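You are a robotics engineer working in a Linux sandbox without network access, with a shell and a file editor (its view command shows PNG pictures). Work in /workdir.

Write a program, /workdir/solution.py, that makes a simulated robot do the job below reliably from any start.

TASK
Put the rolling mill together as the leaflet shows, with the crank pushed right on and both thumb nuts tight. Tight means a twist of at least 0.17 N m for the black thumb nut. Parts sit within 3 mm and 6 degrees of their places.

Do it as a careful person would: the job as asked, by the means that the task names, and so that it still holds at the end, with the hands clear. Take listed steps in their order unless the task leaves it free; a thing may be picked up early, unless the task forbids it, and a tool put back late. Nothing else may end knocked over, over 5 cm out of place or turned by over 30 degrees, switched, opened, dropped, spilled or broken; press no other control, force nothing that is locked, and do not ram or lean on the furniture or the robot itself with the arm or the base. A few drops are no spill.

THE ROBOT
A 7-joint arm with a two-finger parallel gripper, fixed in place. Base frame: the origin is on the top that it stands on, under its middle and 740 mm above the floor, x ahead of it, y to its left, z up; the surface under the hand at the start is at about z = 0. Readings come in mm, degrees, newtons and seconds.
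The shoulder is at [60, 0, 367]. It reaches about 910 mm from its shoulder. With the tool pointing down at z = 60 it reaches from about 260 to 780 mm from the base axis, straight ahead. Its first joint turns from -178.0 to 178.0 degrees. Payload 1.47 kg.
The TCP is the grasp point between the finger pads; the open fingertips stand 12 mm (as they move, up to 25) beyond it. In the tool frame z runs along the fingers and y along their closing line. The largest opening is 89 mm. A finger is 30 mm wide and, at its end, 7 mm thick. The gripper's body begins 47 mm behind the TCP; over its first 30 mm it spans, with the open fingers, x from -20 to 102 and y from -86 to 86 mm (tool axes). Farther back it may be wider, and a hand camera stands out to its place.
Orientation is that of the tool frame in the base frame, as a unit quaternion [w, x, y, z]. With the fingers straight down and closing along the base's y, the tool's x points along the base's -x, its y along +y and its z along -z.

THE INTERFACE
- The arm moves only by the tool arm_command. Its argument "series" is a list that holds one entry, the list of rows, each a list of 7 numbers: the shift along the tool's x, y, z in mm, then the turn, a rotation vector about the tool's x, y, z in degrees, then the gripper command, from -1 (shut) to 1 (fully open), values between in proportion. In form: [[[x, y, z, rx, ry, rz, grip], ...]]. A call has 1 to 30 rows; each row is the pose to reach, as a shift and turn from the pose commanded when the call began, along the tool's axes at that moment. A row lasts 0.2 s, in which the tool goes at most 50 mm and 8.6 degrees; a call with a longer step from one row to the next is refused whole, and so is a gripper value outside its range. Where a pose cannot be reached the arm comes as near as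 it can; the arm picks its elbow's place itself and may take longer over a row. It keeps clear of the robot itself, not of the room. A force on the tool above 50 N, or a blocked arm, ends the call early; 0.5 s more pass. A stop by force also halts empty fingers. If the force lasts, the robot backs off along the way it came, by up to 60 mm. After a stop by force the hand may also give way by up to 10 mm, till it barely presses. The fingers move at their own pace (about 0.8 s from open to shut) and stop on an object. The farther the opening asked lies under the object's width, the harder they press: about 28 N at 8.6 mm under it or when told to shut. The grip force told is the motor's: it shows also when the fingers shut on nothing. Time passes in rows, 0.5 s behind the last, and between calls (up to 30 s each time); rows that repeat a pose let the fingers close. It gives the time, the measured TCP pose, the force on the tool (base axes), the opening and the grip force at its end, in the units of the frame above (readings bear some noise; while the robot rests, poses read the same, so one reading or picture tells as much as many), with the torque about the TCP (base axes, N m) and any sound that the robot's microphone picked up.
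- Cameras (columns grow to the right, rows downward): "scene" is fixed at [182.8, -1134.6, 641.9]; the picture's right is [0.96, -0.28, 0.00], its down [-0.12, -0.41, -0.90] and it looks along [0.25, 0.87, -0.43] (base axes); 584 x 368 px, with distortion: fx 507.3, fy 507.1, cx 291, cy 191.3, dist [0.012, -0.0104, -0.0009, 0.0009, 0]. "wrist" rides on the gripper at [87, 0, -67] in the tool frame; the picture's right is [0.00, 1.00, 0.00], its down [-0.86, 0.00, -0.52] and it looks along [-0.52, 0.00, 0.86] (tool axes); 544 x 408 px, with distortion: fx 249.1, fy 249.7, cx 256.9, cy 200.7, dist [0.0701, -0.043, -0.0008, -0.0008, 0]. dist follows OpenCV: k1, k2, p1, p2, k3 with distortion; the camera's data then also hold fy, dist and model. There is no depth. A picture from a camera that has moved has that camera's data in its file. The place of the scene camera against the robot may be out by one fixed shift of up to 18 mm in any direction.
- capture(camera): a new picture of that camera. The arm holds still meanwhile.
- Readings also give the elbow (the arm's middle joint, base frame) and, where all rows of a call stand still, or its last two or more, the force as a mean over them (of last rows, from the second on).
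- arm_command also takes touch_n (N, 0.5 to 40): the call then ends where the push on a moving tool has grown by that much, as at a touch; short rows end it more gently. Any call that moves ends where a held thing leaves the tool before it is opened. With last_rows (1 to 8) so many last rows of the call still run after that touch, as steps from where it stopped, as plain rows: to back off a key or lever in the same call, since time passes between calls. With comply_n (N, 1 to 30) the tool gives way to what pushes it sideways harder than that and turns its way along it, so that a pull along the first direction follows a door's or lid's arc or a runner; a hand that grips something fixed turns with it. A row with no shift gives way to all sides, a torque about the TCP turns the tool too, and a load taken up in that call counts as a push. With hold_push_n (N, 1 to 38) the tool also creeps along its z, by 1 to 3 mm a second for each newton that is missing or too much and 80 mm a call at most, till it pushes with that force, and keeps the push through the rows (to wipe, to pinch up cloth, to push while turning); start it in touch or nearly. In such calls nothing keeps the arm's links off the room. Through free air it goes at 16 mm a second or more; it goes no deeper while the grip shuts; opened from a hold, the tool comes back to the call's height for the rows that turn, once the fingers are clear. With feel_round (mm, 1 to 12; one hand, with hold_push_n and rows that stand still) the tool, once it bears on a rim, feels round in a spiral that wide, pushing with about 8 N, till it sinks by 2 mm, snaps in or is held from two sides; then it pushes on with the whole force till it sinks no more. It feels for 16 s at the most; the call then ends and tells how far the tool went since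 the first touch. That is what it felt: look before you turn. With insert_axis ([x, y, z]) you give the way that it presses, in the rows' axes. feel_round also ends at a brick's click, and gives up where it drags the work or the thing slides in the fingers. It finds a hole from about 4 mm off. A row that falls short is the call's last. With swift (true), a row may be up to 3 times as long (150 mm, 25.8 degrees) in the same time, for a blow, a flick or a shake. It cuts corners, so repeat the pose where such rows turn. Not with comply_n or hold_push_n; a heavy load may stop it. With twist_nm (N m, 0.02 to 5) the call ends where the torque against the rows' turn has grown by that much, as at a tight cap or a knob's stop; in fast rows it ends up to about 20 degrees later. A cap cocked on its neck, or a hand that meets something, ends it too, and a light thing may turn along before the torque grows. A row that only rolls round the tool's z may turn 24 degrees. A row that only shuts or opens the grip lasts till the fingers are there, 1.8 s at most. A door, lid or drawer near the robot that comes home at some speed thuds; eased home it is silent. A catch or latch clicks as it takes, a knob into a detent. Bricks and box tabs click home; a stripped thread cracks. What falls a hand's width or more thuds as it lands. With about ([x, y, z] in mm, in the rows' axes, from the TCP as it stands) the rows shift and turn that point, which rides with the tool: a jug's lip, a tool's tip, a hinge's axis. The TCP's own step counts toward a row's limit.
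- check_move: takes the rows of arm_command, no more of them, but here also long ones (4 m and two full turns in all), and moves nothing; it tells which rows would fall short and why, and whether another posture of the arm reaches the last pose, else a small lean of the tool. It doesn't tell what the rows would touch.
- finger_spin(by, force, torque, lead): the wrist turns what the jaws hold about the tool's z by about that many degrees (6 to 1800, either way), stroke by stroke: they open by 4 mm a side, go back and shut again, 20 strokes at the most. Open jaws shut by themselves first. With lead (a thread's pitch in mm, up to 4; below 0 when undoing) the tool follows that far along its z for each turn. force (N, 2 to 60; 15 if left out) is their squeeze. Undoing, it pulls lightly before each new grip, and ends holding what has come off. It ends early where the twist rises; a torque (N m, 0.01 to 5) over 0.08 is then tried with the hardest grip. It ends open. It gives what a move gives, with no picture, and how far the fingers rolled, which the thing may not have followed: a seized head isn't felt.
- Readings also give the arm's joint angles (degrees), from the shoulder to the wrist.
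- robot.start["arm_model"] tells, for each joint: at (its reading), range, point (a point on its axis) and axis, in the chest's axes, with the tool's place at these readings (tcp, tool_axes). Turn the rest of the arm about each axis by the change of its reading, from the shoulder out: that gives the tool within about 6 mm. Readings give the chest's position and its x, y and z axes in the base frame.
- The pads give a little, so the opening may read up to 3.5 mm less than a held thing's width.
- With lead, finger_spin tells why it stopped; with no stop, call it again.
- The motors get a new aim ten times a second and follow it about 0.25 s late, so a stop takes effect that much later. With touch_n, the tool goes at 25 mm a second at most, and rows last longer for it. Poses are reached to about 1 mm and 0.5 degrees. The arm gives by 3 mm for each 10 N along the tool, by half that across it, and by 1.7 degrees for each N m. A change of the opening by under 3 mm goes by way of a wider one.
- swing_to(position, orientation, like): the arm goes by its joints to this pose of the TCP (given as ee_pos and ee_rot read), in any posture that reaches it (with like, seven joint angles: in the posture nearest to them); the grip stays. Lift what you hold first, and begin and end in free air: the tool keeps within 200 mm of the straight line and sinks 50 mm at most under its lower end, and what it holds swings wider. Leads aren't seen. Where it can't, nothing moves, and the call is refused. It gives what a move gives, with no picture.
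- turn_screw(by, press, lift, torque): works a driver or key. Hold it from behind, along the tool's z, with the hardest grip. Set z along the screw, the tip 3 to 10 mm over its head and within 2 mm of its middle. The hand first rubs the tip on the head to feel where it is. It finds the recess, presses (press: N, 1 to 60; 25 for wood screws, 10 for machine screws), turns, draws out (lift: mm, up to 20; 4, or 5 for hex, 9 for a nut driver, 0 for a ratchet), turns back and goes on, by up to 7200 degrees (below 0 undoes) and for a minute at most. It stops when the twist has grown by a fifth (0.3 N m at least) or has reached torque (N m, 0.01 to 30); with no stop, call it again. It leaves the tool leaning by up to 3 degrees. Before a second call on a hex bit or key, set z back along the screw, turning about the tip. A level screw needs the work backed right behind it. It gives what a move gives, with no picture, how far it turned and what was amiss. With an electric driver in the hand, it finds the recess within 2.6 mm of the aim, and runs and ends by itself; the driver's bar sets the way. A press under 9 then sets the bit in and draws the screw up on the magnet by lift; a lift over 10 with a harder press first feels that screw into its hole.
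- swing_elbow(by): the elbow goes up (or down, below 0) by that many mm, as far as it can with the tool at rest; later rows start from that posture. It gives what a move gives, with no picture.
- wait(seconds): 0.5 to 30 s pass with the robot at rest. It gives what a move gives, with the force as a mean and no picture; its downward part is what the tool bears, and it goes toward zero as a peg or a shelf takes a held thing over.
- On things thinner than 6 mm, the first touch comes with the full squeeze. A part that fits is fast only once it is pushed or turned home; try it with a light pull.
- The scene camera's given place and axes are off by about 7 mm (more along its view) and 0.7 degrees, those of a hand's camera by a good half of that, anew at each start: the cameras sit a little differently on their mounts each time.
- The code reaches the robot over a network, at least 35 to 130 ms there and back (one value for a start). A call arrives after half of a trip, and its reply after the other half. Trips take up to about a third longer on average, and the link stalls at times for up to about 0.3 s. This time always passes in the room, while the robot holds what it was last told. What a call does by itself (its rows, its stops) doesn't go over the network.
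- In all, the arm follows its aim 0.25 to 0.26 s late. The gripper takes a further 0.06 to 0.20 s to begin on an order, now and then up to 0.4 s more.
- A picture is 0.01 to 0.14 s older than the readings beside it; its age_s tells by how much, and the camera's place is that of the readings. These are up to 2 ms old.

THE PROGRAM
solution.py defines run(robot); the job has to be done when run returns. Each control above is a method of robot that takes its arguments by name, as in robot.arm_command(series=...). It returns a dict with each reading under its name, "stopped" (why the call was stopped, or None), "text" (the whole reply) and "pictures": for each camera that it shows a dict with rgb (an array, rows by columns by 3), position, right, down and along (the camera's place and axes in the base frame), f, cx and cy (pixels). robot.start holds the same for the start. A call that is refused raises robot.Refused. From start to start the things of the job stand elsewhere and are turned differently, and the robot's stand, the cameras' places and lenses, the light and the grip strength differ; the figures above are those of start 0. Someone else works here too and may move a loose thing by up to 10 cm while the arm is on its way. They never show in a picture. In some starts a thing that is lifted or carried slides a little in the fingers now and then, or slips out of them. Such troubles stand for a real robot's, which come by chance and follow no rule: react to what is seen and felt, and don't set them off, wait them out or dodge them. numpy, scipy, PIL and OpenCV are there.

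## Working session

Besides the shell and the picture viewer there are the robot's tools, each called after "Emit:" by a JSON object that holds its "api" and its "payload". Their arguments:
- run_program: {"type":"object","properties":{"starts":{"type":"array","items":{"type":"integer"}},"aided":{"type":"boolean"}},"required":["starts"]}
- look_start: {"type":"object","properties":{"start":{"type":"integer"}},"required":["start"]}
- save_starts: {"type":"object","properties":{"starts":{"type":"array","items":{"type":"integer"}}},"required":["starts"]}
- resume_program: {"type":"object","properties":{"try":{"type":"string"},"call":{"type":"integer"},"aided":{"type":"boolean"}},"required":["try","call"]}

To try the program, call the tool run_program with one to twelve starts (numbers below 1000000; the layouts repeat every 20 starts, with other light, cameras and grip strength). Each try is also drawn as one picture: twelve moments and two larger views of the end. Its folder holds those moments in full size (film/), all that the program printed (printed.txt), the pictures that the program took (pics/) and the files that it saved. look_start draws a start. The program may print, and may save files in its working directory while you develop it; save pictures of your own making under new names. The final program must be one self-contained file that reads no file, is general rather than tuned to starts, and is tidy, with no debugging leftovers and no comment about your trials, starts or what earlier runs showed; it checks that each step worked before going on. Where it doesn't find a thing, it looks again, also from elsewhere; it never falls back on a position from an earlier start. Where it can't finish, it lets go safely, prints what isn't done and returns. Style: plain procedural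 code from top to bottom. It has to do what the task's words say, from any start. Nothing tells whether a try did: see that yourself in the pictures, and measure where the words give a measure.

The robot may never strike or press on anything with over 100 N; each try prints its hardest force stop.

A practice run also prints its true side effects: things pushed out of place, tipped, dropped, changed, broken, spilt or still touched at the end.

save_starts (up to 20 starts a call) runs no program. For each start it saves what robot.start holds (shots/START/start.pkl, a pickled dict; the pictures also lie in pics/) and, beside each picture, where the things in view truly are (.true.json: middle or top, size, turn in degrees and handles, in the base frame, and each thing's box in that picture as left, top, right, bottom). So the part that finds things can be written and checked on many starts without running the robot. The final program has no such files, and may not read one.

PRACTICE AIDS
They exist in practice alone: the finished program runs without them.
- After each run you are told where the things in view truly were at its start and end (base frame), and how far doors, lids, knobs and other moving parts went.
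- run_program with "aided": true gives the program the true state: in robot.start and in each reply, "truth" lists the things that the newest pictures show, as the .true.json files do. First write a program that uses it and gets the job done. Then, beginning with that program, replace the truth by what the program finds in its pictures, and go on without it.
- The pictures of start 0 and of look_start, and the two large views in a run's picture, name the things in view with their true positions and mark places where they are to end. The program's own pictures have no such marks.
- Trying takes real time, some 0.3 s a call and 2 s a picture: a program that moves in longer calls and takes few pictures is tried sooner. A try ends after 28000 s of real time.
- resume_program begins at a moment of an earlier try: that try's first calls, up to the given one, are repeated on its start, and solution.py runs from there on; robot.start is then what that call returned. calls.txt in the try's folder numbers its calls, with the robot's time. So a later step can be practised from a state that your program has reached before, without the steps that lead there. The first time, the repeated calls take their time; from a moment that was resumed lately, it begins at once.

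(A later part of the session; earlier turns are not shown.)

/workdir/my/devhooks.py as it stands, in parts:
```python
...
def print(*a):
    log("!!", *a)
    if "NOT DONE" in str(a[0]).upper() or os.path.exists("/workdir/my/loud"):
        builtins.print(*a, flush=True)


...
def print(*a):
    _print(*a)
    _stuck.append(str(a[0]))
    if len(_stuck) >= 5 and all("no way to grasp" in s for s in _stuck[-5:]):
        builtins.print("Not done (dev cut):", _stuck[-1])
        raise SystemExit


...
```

Emit:
{"api": "run_program", "payload": {"starts": [240,241,242,243,244,245,246,247]}}

```text
start 240: the program ran to its end; ended at 1266 s after 625 calls; force stops 0; side effects: none; picture: runs/049_start240/film.png
truly, at the start (base frame, mm): rolling mill frame middle [527.0, 38.0, 74.0], turned 48.0 degrees; bronze bearing block middle [308.0, -263.0, 24.0], turned -111.0 degrees; bronze bearing block middle [267.0, -351.0, 16.0], turned -9.0 degrees; bronze bearing block middle [424.0, 161.0, 16.0], turned -18.0 degrees; bronze bearing block middle [425.0, -71.0, 24.0], turned -41.0 degrees; long shaft roller middle [243.0, -50.0, 28.0], turned 46.0 degrees; steel pressure block middle [381.0, -180.0, 14.0], turned -39.0 degrees; grooved roller middle [280.0, -105.0, 28.0], turned 46.0 degrees; steel pressure block middle [336.0, 26.0, 14.0], turned 155.0 degrees; yellow gear guard middle [412.0, 77.0, 9.0], turned -15.0 degrees; mill top plate middle [525.0, 234.0, 26.0], turned 135.0 degrees; brass adjusting gear middle [646.0, 136.0, 21.0], turned 45.0 degrees; brass adjusting gear middle [706.0, 196.0, 21.0], turned 45.0 degrees; red adjusting handle middle [763.0, 405.0, 12.0], turned 142.0 degrees; rolling mill crank middle [768.0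, 258.0, 37.0], turned 21.0 degrees; black thumb nut middle [638.0, -5.0, 8.0], turned -97.0 degrees
truly, at the end (base frame, mm): rolling mill frame middle [527.0, 38.0, 74.0], turned 48.0 degrees; long shaft roller middle [542.0, 56.0, 66.0], turned 48.0 degrees; steel pressure block middle [510.0, 20.0, 118.0], turned 48.0 degrees; yellow gear guard middle [494.0, 3.0, 66.0], turned 48.0 degrees; mill top plate middle [537.0, 50.0, 138.0], turned -132.0 degrees; brass adjusting gear middle [564.0, 80.0, 141.0], turned 34.0 degrees; brass adjusting gear middle [511.0, 20.0, 141.0], turned 19.0 degrees; red adjusting handle middle [537.0, 49.0, 162.0], turned -131.0 degrees; rolling mill crank middle [587.0, 107.0, 47.0], turned 49.0 degrees; black thumb nut middle [540.0, -7.0, 143.0], turned -116.0 degrees; black thumb nut middle [533.0, 106.0, 143.0], turned 118.0 degrees; rolling mill leaflet middle [307.0, 255.0, 133.0], turned 43.0 degrees; roller board middle [308.0, -124.0, 15.0], turned 46.0 degrees; gear board middle [677.0, 224.0, 40.0], turned 45.0 degrees
pressure block: it slipped in the fingers or out of them
gear: it slipped in the fingers or out of them
gear: it slipped in the fingers or out of them
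handle: it slipped in the fingers or out of them

start 241: the program ran to its end; ended at 906 s after 424 calls; force stops 0; side effects: none; picture: runs/049_start241/film.png
truly, at the start (base frame, mm): rolling mill frame middle [414.0, 136.0, 74.0], turned -42.0 degrees; bronze bearing block middle [498.0, 1.0, 16.0], turned 22.0 degrees; bronze bearing block middle [335.0, -276.0, 19.0], turned 134.0 degrees; bronze bearing block middle [533.0, 164.0, 16.0], turned -22.0 degrees; bronze bearing block middle [472.0, 267.0, 16.0], turned 40.0 degrees; long shaft roller middle [254.0, 5.0, 28.0], turned 45.0 degrees; steel pressure block middle [652.0, 46.0, 6.0], turned 56.0 degrees; grooved roller middle [290.0, -51.0, 28.0], turned 45.0 degrees; steel pressure block middle [610.0, 138.0, 6.0], turned -179.0 degrees; yellow gear guard middle [369.0, -156.0, 62.0], turned -42.0 degrees; mill top plate middle [583.0, 289.0, 28.0], turned 119.0 degrees; brass adjusting gear middle [666.0, 226.0, 21.0], turned 44.0 degrees; brass adjusting gear middle [727.0, 286.0, 21.0], turned 44.0 degrees; red adjusting handle middle [782.0, 144.0, 26.0], turned -161.0 degrees; rolling mill crank middle [704.0, 475.0, 37.0], turned 168.0 degrees; black thumb nut middle [740.0, 203.0, 16.0], turned 73.0 degrees
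truly, at the end (base frame, mm): rolling mill frame middle [414.0, 136.0, 74.0], turned -42.0 degrees; bronze bearing block middle [396.0, 153.0, 97.0], turned 138.0 degrees; bronze bearing block middle [456.0, 99.0, 97.0], turned 138.0 degrees; bronze bearing block middle [455.0, 99.0, 66.0], turned 138.0 degrees; bronze bearing block middle [395.0, 152.0, 66.0], turned 138.0 degrees; long shaft roller middle [431.0, 121.0, 66.0], turned -41.0 degrees; steel pressure block middle [455.0, 99.0, 118.0], turned 138.0 degrees; grooved roller middle [422.0, 129.0, 97.0], turned -42.0 degrees; steel pressure block middle [396.0, 153.0, 118.0], turned 139.0 degrees; mill top plate middle [426.0, 126.0, 138.0], turned -42.0 degrees; brass adjusting gear middle [397.0, 152.0, 141.0], turned 34.0 degrees; brass adjusting gear middle [456.0, 99.0, 141.0], turned -71.0 degrees; red adjusting handle middle [427.0, 126.0, 162.0], turned 138.0 degrees; rolling mill crank middle [482.0, 75.0, 47.0], turned -42.0 degrees; black thumb nut middle [369.0, 123.0, 143.0], turned -54.0 degrees; black thumb nut middle [482.0, 129.0, 143.0], turned -165.0 degrees

start 242: the program ran to its end; ended at 995 s after 446 calls; force stops 0; side effects: none; picture: runs/049_start242/film.png
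truly, at the start (base frame, mm): rolling mill frame middle [525.0, 56.0, 74.0], turned 48.0 degrees; bronze bearing block middle [586.0, -72.0, 16.0], turned -81.0 degrees; bronze bearing block middle [312.0, -230.0, 24.0], turned -97.0 degrees; bronze bearing block middle [398.0, -286.0, 24.0], turned -84.0 degrees; bronze bearing block middle [680.0, 73.0, 16.0], turned 156.0 degrees; long shaft roller middle [325.0, -66.0, 28.0], turned 45.0 degrees; steel pressure block middle [675.0, -7.0, 6.0], turned -172.0 degrees; grooved roller middle [361.0, -122.0, 28.0], turned 45.0 degrees; steel pressure block middle [220.0, -275.0, 6.0], turned 14.0 degrees; yellow gear guard middle [447.0, 125.0, 54.0], turned 129.0 degrees; mill top plate middle [639.0, 204.0, 28.0], turned -45.0 degrees; brass adjusting gear middle [729.0, 153.0, 21.0], turned 45.0 degrees; brass adjusting gear middle [790.0, 212.0, 21.0], turned 45.0 degrees; red adjusting handle middle [658.0, 365.0, 26.0], turned 129.0 degrees; rolling mill crank middle [844.0, 239.0, 37.0], turned 118.0 degrees; black thumb nut middle [764.0, 71.0, 16.0], turned -162.0 degrees
truly, at the end (base frame, mm): rolling mill frame middle [525.0, 56.0, 74.0], turned 48.0 degrees; bronze bearing block middle [561.0, 96.0, 66.0], turned -132.0 degrees; bronze bearing block middle [508.0, 36.0, 66.0], turned -132.0 degrees; bronze bearing block middle [561.0, 97.0, 97.0], turned -131.0 degrees; bronze bearing block middle [508.0, 36.0, 97.0], turned 48.0 degrees; long shaft roller middle [539.0, 72.0, 66.0], turned 48.0 degrees; steel pressure block middle [509.0, 37.0, 118.0], turned -132.0 degrees; grooved roller middle [532.0, 62.0, 97.0], turned 49.0 degrees; steel pressure block middle [561.0, 96.0, 118.0], turned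 49.0 degrees; yellow gear guard middle [493.0, 21.0, 66.0], turned 48.0 degrees; mill top plate middle [535.0, 68.0, 138.0], turned 48.0 degrees; brass adjusting gear middle [509.0, 38.0, 141.0], turned 18.0 degrees; brass adjusting gear middle [561.0, 98.0, 141.0], turned -57.0 degrees; red adjusting handle middle [535.0, 68.0, 162.0], turned -131.0 degrees; rolling mill crank middle [587.0, 124.0, 47.0], turned 48.0 degrees; black thumb nut middle [532.0, 123.0, 143.0], turned -159.0 degrees

start 243: the program ran to its end; ended at 1248 s after 590 calls; force stops 0; side effects: none; picture: runs/049_start243/film.png
truly, at the start (base frame, mm): rolling mill frame middle [513.0, 50.0, 74.0], turned 52.0 degrees; bronze bearing block middle [400.0, -374.0, 16.0], turned 31.0 degrees; bronze bearing block middle [339.0, -322.0, 24.0], turned -152.0 degrees; bronze bearing block middle [302.0, -255.0, 24.0], turned -158.0 degrees; bronze bearing block middle [512.0, -195.0, 24.0], turned -2.0 degrees; long shaft roller middle [289.0, -101.0, 28.0], turned 45.0 degrees; steel pressure block middle [478.0, -265.0, 12.0], turned -78.0 degrees; grooved roller middle [325.0, -157.0, 28.0], turned 45.0 degrees; steel pressure block middle [301.0, -396.0, 6.0], turned 117.0 degrees; yellow gear guard middle [542.0, -93.0, 54.0], turned -121.0 degrees; mill top plate middle [824.0, 271.0, 20.0], turned -153.0 degrees; brass adjusting gear middle [697.0, 110.0, 21.0], turned 45.0 degrees; brass adjusting gear middle [757.0, 170.0, 21.0], turned 45.0 degrees; red adjusting handle middle [652.0, -16.0, 26.0], turned 50.0 degrees; rolling mill crank middle [697.0, 424.0, 23.0], turned -73.0 degrees; black thumb nut middle [670.0, 46.0, 8.0], turned 125.0 degrees
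truly, at the end (base frame, mm): rolling mill frame middle [512.0, 51.0, 74.0], turned 53.0 degrees; bronze bearing block middle [545.0, 94.0, 97.0], turned 53.0 degrees; bronze bearing block middle [544.0, 94.0, 66.0], turned -127.0 degrees; bronze bearing block middle [497.0, 30.0, 97.0], turned -127.0 degrees; bronze bearing block middle [497.0, 31.0, 66.0], turned 53.0 degrees; long shaft roller middle [525.0, 70.0, 66.0], turned 53.0 degrees; steel pressure block middle [544.0, 94.0, 118.0], turned -127.0 degrees; grooved roller middle [519.0, 58.0, 97.0], turned 53.0 degrees; steel pressure block middle [497.0, 30.0, 118.0], turned 53.0 degrees; yellow gear guard middle [484.0, 12.0, 66.0], turned 53.0 degrees; mill top plate middle [520.0, 63.0, 138.0], turned -127.0 degrees; brass adjusting gear middle [497.0, 30.0, 141.0], turned 24.0 degrees; brass adjusting gear middle [545.0, 95.0, 141.0], turned 23.0 degrees; red adjusting handle middle [521.0, 63.0, 162.0], turned 53.0 degrees; rolling mill crank middle [566.0, 124.0, 47.0], turned 53.0 degrees; black thumb nut middle [529.0, 7.0, 143.0], turned 58.0 degrees
gear: it slipped in the fingers or out of them
crank: it slipped in the fingers or out of them

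start 244: the program ran to its end; ended at 1176 s after 537 calls; force stops 0; side effects: none; picture: runs/049_start244/film.png
truly, at the start (base frame, mm): rolling mill frame middle [586.0, 13.0, 74.0], turned -27.0 degrees; bronze bearing block middle [381.0, 70.0, 16.0], turned 77.0 degrees; bronze bearing block middle [234.0, -250.0, 24.0], turned -174.0 degrees; bronze bearing block middle [284.0, -181.0, 24.0], turned -9.0 degrees; bronze bearing block middle [431.0, 115.0, 16.0], turned 99.0 degrees; long shaft roller middle [242.0, -61.0, 28.0], turned 43.0 degrees; steel pressure block middle [551.0, -121.0, 6.0], turned 146.0 degrees; grooved roller middle [276.0, -118.0, 28.0], turned 43.0 degrees; steel pressure block middle [412.0, -202.0, 14.0], turned 93.0 degrees; yellow gear guard middle [361.0, -352.0, 54.0], turned 155.0 degrees; mill top plate middle [599.0, 239.0, 28.0], turned 45.0 degrees; brass adjusting gear middle [661.0, 145.0, 21.0], turned 45.0 degrees; brass adjusting gear middle [721.0, 205.0, 21.0], turned 45.0 degrees; red adjusting handle middle [483.0, 165.0, 12.0], turned 154.0 degrees; rolling mill crank middle [646.0, 357.0, 37.0], turned 108.0 degrees; black thumb nut middle [766.0, 74.0, 8.0], turned 119.0 degrees
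truly, at the end (base frame, mm): rolling mill frame middle [587.0, 13.0, 74.0], turned -27.0 degrees; bronze bearing block middle [565.0, 25.0, 97.0], turned 153.0 degrees; bronze bearing block middle [636.0, -11.0, 97.0], turned -27.0 degrees; bronze bearing block middle [565.0, 24.0, 66.0], turned 153.0 degrees; bronze bearing block middle [635.0, -12.0, 66.0], turned 153.0 degrees; long shaft roller middle [606.0, 2.0, 66.0], turned -28.0 degrees; grooved roller middle [596.0, 9.0, 97.0], turned -27.0 degrees; yellow gear guard middle [543.0, 36.0, 66.0], turned -27.0 degrees; mill top plate middle [600.0, 6.0, 138.0], turned -27.0 degrees; brass adjusting gear middle [565.0, 23.0, 141.0], turned -42.0 degrees; brass adjusting gear middle [636.0, -12.0, 141.0], turned 48.0 degrees; red adjusting handle middle [601.0, 5.0, 162.0], turned -27.0 degrees; rolling mill crank middle [667.0, -28.0, 47.0], turned -27.0 degrees; black thumb nut middle [546.0, -11.0, 143.0], turned 139.0 degrees; black thumb nut middle [654.0, 24.0, 143.0], turned 51.0 degrees; roller board middle [304.0, -128.0, 15.0], turned 42.0 degrees
handle: it doesn't lie as it seemed to

start 245: the program ran to its end; ended at 1223 s after 581 calls; force stops 0; side effects: none; picture: runs/049_start245/film.png
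truly, at the start (base frame, mm): rolling mill frame middle [518.0, -30.0, 74.0], turned 64.0 degrees; bronze bearing block middle [447.0, -161.0, 20.0], turned -80.0 degrees; bronze bearing block middle [158.0, -225.0, 24.0], turned -61.0 degrees; bronze bearing block middle [238.0, -236.0, 24.0], turned -69.0 degrees; bronze bearing block middle [274.0, -342.0, 21.0], turned -145.0 degrees; long shaft roller middle [178.0, -76.0, 28.0], turned 45.0 degrees; steel pressure block middle [382.0, -238.0, 11.0], turned -97.0 degrees; grooved roller middle [214.0, -132.0, 28.0], turned 45.0 degrees; steel pressure block middle [325.0, -198.0, 14.0], turned -169.0 degrees; yellow gear guard middle [261.0, 52.0, 13.0], turned -160.0 degrees; mill top plate middle [405.0, 112.0, 12.0], turned 136.0 degrees; brass adjusting gear middle [577.0, 154.0, 21.0], turned 35.0 degrees; brass adjusting gear middle [647.0, 203.0, 21.0], turned 35.0 degrees; red adjusting handle middle [650.0, 408.0, 34.0], turned 56.0 degrees; rolling mill crank middle [669.0, 317.0, 37.0], turned -168.0 degrees; black thumb nut middle [666.0, 91.0, 16.0], turned -9.0 degrees
truly, at the end (base frame, mm): rolling mill frame middle [518.0, -30.0, 74.0], turned 63.0 degrees; bronze bearing block middle [541.0, 19.0, 97.0], turned -117.0 degrees; bronze bearing block middle [507.0, -53.0, 66.0], turned 63.0 degrees; bronze bearing block middle [542.0, 18.0, 66.0], turned 63.0 degrees; bronze bearing block middle [507.0, -53.0, 97.0], turned -116.0 degrees; long shaft roller middle [527.0, -10.0, 66.0], turned 64.0 degrees; steel pressure block middle [506.0, -52.0, 118.0], turned -117.0 degrees; grooved roller middle [522.0, -22.0, 97.0], turned 64.0 degrees; steel pressure block middle [541.0, 19.0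, 118.0], turned -117.0 degrees; mill top plate middle [524.0, -17.0, 138.0], turned -117.0 degrees; brass adjusting gear middle [506.0, -52.0, 141.0], turned 18.0 degrees; brass adjusting gear middle [542.0, 19.0, 141.0], turned 18.0 degrees; red adjusting handle middle [525.0, -17.0, 162.0], turned 63.0 degrees; rolling mill crank middle [558.0, 52.0, 47.0], turned 64.0 degrees; black thumb nut middle [506.0, 37.0, 143.0], turned -39.0 degrees; black thumb nut middle [542.0, -70.0, 143.0], turned -32.0 degrees
bearing: the grasp missed
long roller: it has turned in the fingers
crank: it has turned in the fingers
crank: it has turned in the fingers

start 246: the program ran to its end; ended at 1021 s after 480 calls; force stops 0; side effects: none; picture: runs/049_start246/film.png
truly, at the start (base frame, mm): rolling mill frame middle [449.0, 122.0, 74.0], turned 50.0 degrees; bronze bearing block middle [484.0, -151.0, 16.0], turned -80.0 degrees; bronze bearing block middle [517.0, -36.0, 16.0], turned 116.0 degrees; bronze bearing block middle [612.0, 24.0, 16.0], turned -41.0 degrees; bronze bearing block middle [424.0, -206.0, 16.0], turned 22.0 degrees; long shaft roller middle [254.0, 5.0, 28.0], turned 45.0 degrees; steel pressure block middle [339.0, 69.0, 14.0], turned -59.0 degrees; grooved roller middle [290.0, -51.0, 28.0], turned 45.0 degrees; steel pressure block middle [488.0, 6.0, 6.0], turned 112.0 degrees; yellow gear guard middle [376.0, -262.0, 54.0], turned 150.0 degrees; mill top plate middle [630.0, 320.0, 28.0], turned 40.0 degrees; brass adjusting gear middle [683.0, 220.0, 21.0], turned 40.0 degrees; brass adjusting gear middle [748.0, 275.0, 21.0], turned 40.0 degrees; red adjusting handle middle [771.0, 126.0, 26.0], turned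 151.0 degrees; rolling mill crank middle [721.0, 416.0, 37.0], turned -43.0 degrees; black thumb nut middle [574.0, 153.0, 8.0], turned 104.0 degrees
truly, at the end (base frame, mm): rolling mill frame middle [449.0, 122.0, 74.0], turned 50.0 degrees; steel pressure block middle [433.0, 102.0, 118.0], turned -131.0 degrees; yellow gear guard middle [418.0, 85.0, 66.0], turned 49.0 degrees; mill top plate middle [459.0, 134.0, 138.0], turned 50.0 degrees; brass adjusting gear middle [433.0, 104.0, 141.0], turned 20.0 degrees; brass adjusting gear middle [485.0, 164.0, 141.0], turned 5.0 degrees; red adjusting handle middle [459.0, 135.0, 162.0], turned -131.0 degrees; rolling mill crank middle [508.0, 191.0, 47.0], turned 49.0 degrees; black thumb nut middle [463.0, 77.0, 143.0], turned 109.0 degrees; black thumb nut middle [454.0, 190.0, 143.0], turned -176.0 degrees; rolling mill leaflet middle [290.0, 292.0, 133.0], turned 45.0 degrees; roller board middle [318.0, -71.0, 15.0], turned 45.0 degrees

start 247: the program ran to its end; ended at 978 s after 462 calls; force stops 0; side effects: none; picture: runs/049_start247/film.png
truly, at the start (base frame, mm): rolling mill frame middle [566.0, -20.0, 74.0], turned 121.0 degrees; bronze bearing block middle [493.0, -280.0, 24.0], turned -44.0 degrees; bronze bearing block middle [421.0, -430.0, 16.0], turned 81.0 degrees; bronze bearing block middle [356.0, -454.0, 16.0], turned -36.0 degrees; bronze bearing block middle [423.0, -79.0, 24.0], turned 45.0 degrees; long shaft roller middle [320.0, -113.0, 28.0], turned 45.0 degrees; steel pressure block middle [713.0, -86.0, 6.0], turned 84.0 degrees; grooved roller middle [356.0, -168.0, 28.0], turned 45.0 degrees; steel pressure block middle [457.0, -244.0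, 14.0], turned -54.0 degrees; yellow gear guard middle [252.0, -313.0, 54.0], turned 179.0 degrees; mill top plate middle [667.0, 141.0, 28.0], turned -103.0 degrees; brass adjusting gear middle [751.0, 71.0, 21.0], turned 44.0 degrees; brass adjusting gear middle [812.0, 130.0, 21.0], turned 44.0 degrees; red adjusting handle middle [784.0, 312.0, 34.0], turned -86.0 degrees; rolling mill crank middle [854.0, 223.0, 37.0], turned -90.0 degrees; black thumb nut middle [670.0, -131.0, 8.0], turned 4.0 degrees
truly, at the end (base frame, mm): rolling mill frame middle [566.0, -20.0, 74.0], turned 121.0 degrees; bronze bearing block middle [539.0, 27.0, 66.0], turned -59.0 degrees; bronze bearing block middle [539.0, 27.0, 97.0], turned 121.0 degrees; long shaft roller middle [556.0, -1.0, 66.0], turned 121.0 degrees; steel pressure block middle [579.0, -41.0, 118.0], turned 121.0 degrees; grooved roller middle [562.0, -13.0, 97.0], turned 121.0 degrees; steel pressure block middle [539.0, 27.0, 118.0], turned -59.0 degrees; yellow gear guard middle [591.0, -61.0, 66.0], turned 121.0 degrees; mill top plate middle [560.0, -7.0, 138.0], turned 120.0 degrees; brass adjusting gear middle [540.0, 27.0, 141.0], turned -59.0 degrees; brass adjusting gear middle [580.0, -42.0, 141.0], turned -74.0 degrees; red adjusting handle middle [560.0, -7.0, 162.0], turned -59.0 degrees; rolling mill crank middle [519.0, 58.0, 47.0], turned 121.0 degrees; black thumb nut middle [504.0, 7.0, 143.0], turned -11.0 degrees; black thumb nut middle [613.0, -21.0, 143.0], turned -30.0 degrees; rolling mill leaflet middle [442.0, 253.0, 133.0], turned 36.0 degrees
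crank: it has turned in the fingers
```

```bash
cd /workdir && cat my/last.py && python3 my/last.py 049; ls runs/049_start240 runs/049_start240/film
```

```text
import sys,glob,cv2,numpy as np
ims=[]
for d in sorted(glob.glob(f'runs/{sys.argv[1]}_*')):
    f=sorted(glob.glob(d+'/pics/*wrist.png'),key=lambda f:int(f.split('/')[-1].split('_')[0]))[-1]
    im=cv2.imread(f)[0:260,122:422]; im=((im/255.)**.7*255).astype(np.uint8)
    cv2.putText(im,d.split('start')[1],(3,15),0,.55,(0,255,0),2); ims.append(im)
while len(ims)%4: ims.append(ims[0]*0)
cv2.imwrite('my/t.png',np.vstack([np.hstack(ims[i:i+4]) for i in range(0,len(ims),4)]))
runs/049_start240:
calls.txt
film
film.png
pics
printed.txt
solution.py

runs/049_start240/film:
00_0s.png
01_44s.png
02_96s.png
03_139s.png
04_197s.png
05_246s.png
06_343s.png
07_426s.png
08_629s.png
09_982s.png
10_1101s.png
11_1266s.png
[ctx3 07:10] planner: batch sifting, self-collision filter in make_choice, release up to 20 deg short of a rest (short_of). MC nearly all OK.
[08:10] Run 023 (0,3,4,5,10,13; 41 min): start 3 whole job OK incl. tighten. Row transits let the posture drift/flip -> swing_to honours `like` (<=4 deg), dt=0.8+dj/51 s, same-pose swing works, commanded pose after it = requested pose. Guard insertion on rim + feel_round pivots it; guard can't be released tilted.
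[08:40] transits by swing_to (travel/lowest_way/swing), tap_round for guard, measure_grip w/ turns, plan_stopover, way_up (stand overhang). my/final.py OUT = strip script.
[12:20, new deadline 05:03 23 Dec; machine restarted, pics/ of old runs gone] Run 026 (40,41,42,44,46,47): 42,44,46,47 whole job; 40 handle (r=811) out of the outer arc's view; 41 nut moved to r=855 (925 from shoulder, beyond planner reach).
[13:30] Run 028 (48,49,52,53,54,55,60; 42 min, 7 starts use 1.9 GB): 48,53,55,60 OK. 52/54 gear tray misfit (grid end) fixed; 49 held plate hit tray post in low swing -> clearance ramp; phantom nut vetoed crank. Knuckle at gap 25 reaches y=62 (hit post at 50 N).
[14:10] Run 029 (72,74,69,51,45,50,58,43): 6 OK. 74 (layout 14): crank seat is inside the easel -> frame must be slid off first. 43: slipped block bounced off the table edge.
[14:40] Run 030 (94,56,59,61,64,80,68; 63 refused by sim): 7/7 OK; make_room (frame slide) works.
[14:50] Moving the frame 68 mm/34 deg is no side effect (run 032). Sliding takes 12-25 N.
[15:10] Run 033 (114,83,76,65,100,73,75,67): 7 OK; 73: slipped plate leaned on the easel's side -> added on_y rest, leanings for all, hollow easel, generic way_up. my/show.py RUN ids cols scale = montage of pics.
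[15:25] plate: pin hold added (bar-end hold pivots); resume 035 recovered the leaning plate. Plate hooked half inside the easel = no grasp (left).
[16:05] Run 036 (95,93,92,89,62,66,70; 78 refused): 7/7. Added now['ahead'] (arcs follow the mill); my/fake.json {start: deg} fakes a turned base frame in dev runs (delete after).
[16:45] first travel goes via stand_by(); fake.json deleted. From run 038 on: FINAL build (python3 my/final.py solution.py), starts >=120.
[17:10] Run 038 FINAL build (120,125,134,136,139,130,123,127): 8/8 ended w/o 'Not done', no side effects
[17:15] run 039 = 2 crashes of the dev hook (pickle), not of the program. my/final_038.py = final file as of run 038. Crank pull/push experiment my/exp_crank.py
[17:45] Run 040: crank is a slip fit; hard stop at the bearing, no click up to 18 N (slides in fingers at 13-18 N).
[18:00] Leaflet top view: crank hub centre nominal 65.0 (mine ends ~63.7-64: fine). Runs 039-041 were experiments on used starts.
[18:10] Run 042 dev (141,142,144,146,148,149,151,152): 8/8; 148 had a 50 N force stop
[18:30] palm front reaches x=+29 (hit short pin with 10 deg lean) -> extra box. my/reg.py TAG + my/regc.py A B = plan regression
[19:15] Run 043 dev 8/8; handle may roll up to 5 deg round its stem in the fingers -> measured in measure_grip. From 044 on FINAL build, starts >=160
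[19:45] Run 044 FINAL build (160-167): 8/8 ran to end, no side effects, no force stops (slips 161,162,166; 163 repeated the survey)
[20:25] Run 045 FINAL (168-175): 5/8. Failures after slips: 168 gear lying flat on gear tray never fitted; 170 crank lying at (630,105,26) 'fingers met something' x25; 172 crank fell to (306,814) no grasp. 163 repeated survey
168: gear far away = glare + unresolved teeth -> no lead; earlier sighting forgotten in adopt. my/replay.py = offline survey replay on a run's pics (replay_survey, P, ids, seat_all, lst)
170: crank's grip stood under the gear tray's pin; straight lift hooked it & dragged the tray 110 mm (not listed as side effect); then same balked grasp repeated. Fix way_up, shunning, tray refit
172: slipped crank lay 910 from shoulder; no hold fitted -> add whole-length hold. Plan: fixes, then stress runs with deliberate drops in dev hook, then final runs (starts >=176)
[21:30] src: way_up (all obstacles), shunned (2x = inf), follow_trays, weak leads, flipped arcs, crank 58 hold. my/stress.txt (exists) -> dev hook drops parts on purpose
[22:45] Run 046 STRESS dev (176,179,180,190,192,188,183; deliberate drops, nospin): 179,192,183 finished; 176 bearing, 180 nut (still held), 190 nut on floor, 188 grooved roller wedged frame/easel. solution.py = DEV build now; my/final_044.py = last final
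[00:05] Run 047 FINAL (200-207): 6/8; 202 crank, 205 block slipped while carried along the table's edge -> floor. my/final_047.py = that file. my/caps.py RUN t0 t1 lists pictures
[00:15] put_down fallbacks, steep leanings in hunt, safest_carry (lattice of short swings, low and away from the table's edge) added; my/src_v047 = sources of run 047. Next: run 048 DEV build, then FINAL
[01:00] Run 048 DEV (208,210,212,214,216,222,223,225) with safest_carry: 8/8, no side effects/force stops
```

View /workdir/my/t.png

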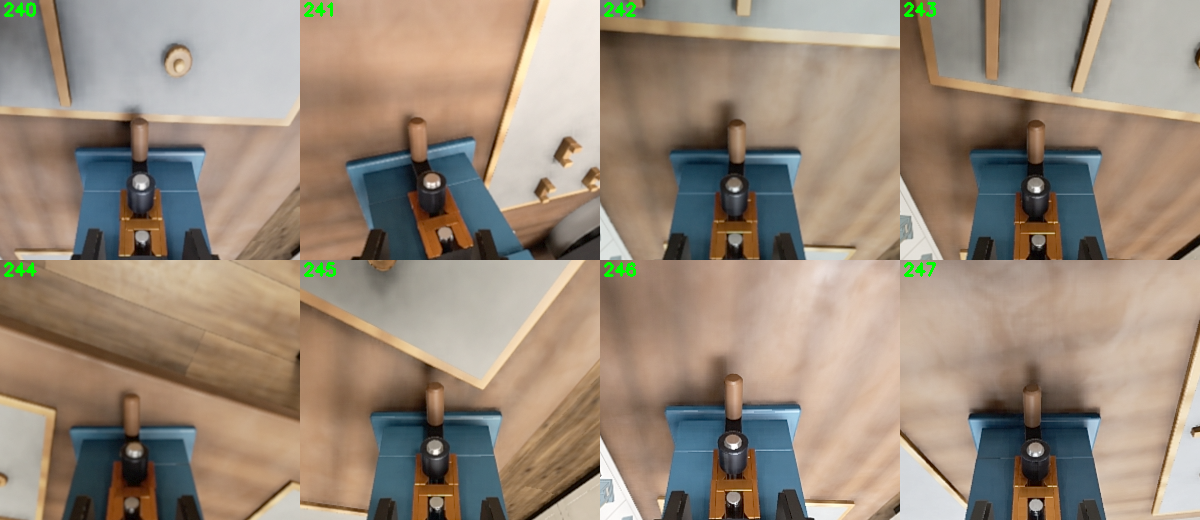

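```bash
cd /workdir; for s in 240 241 242 243 244 245 246 247; do echo "== $s"; grep -i "finger_spin" runs/049_start$s/calls.txt | cut -c1-170; done; python3 - <<'E'
import cv2,glob,numpy as np
im=cv2.imread('runs/049_start241/film.png'); print(im.shape)
print(cv2.imread(sorted(glob.glob('runs/049_start241/film/*'))[-1]).shape)
E
```

```text
== 240
357 628.9 s finger_spin
358 705.6 s finger_spin
388 807.0 s finger_spin
389 883.7 s finger_spin
== 241
282 478.3 s finger_spin
283 538.1 s finger_spin
284 563.2 s finger_spin
319 674.9 s finger_spin
320 752.0 s finger_spin
== 242
278 509.3 s finger_spin
279 568.9 s finger_spin
280 592.5 s finger_spin
314 704.0 s finger_spin
315 763.6 s finger_spin
316 787.1 s finger_spin
== 243
321 578.0 s finger_spin
322 638.3 s finger_spin
323 663.3 s finger_spin
354 770.5 s finger_spin
355 830.8 s finger_spin
356 873.6 s finger_spin
== 244
367 683.1 s finger_spin
368 742.7 s finger_spin
369 773.4 s finger_spin
400 879.7 s finger_spin
401 939.2 s finger_spin
402 964.4 s finger_spin
== 245
422 766.4 s finger_spin
423 827.5 s finger_spin
424 859.0 s finger_spin
455 965.3 s finger_spin
456 1041.4 s finger_spin
== 246
314 544.1 s finger_spin
315 619.7 s finger_spin
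345 725.9 s finger_spin
346 810.2 s finger_spin
== 247
278 473.1 s finger_spin
279 533.0 s finger_spin
280 565.4 s finger_spin
309 663.8 s finger_spin
310 739.8 s finger_spin
(1000, 1280, 3)
(400, 640, 3)
```

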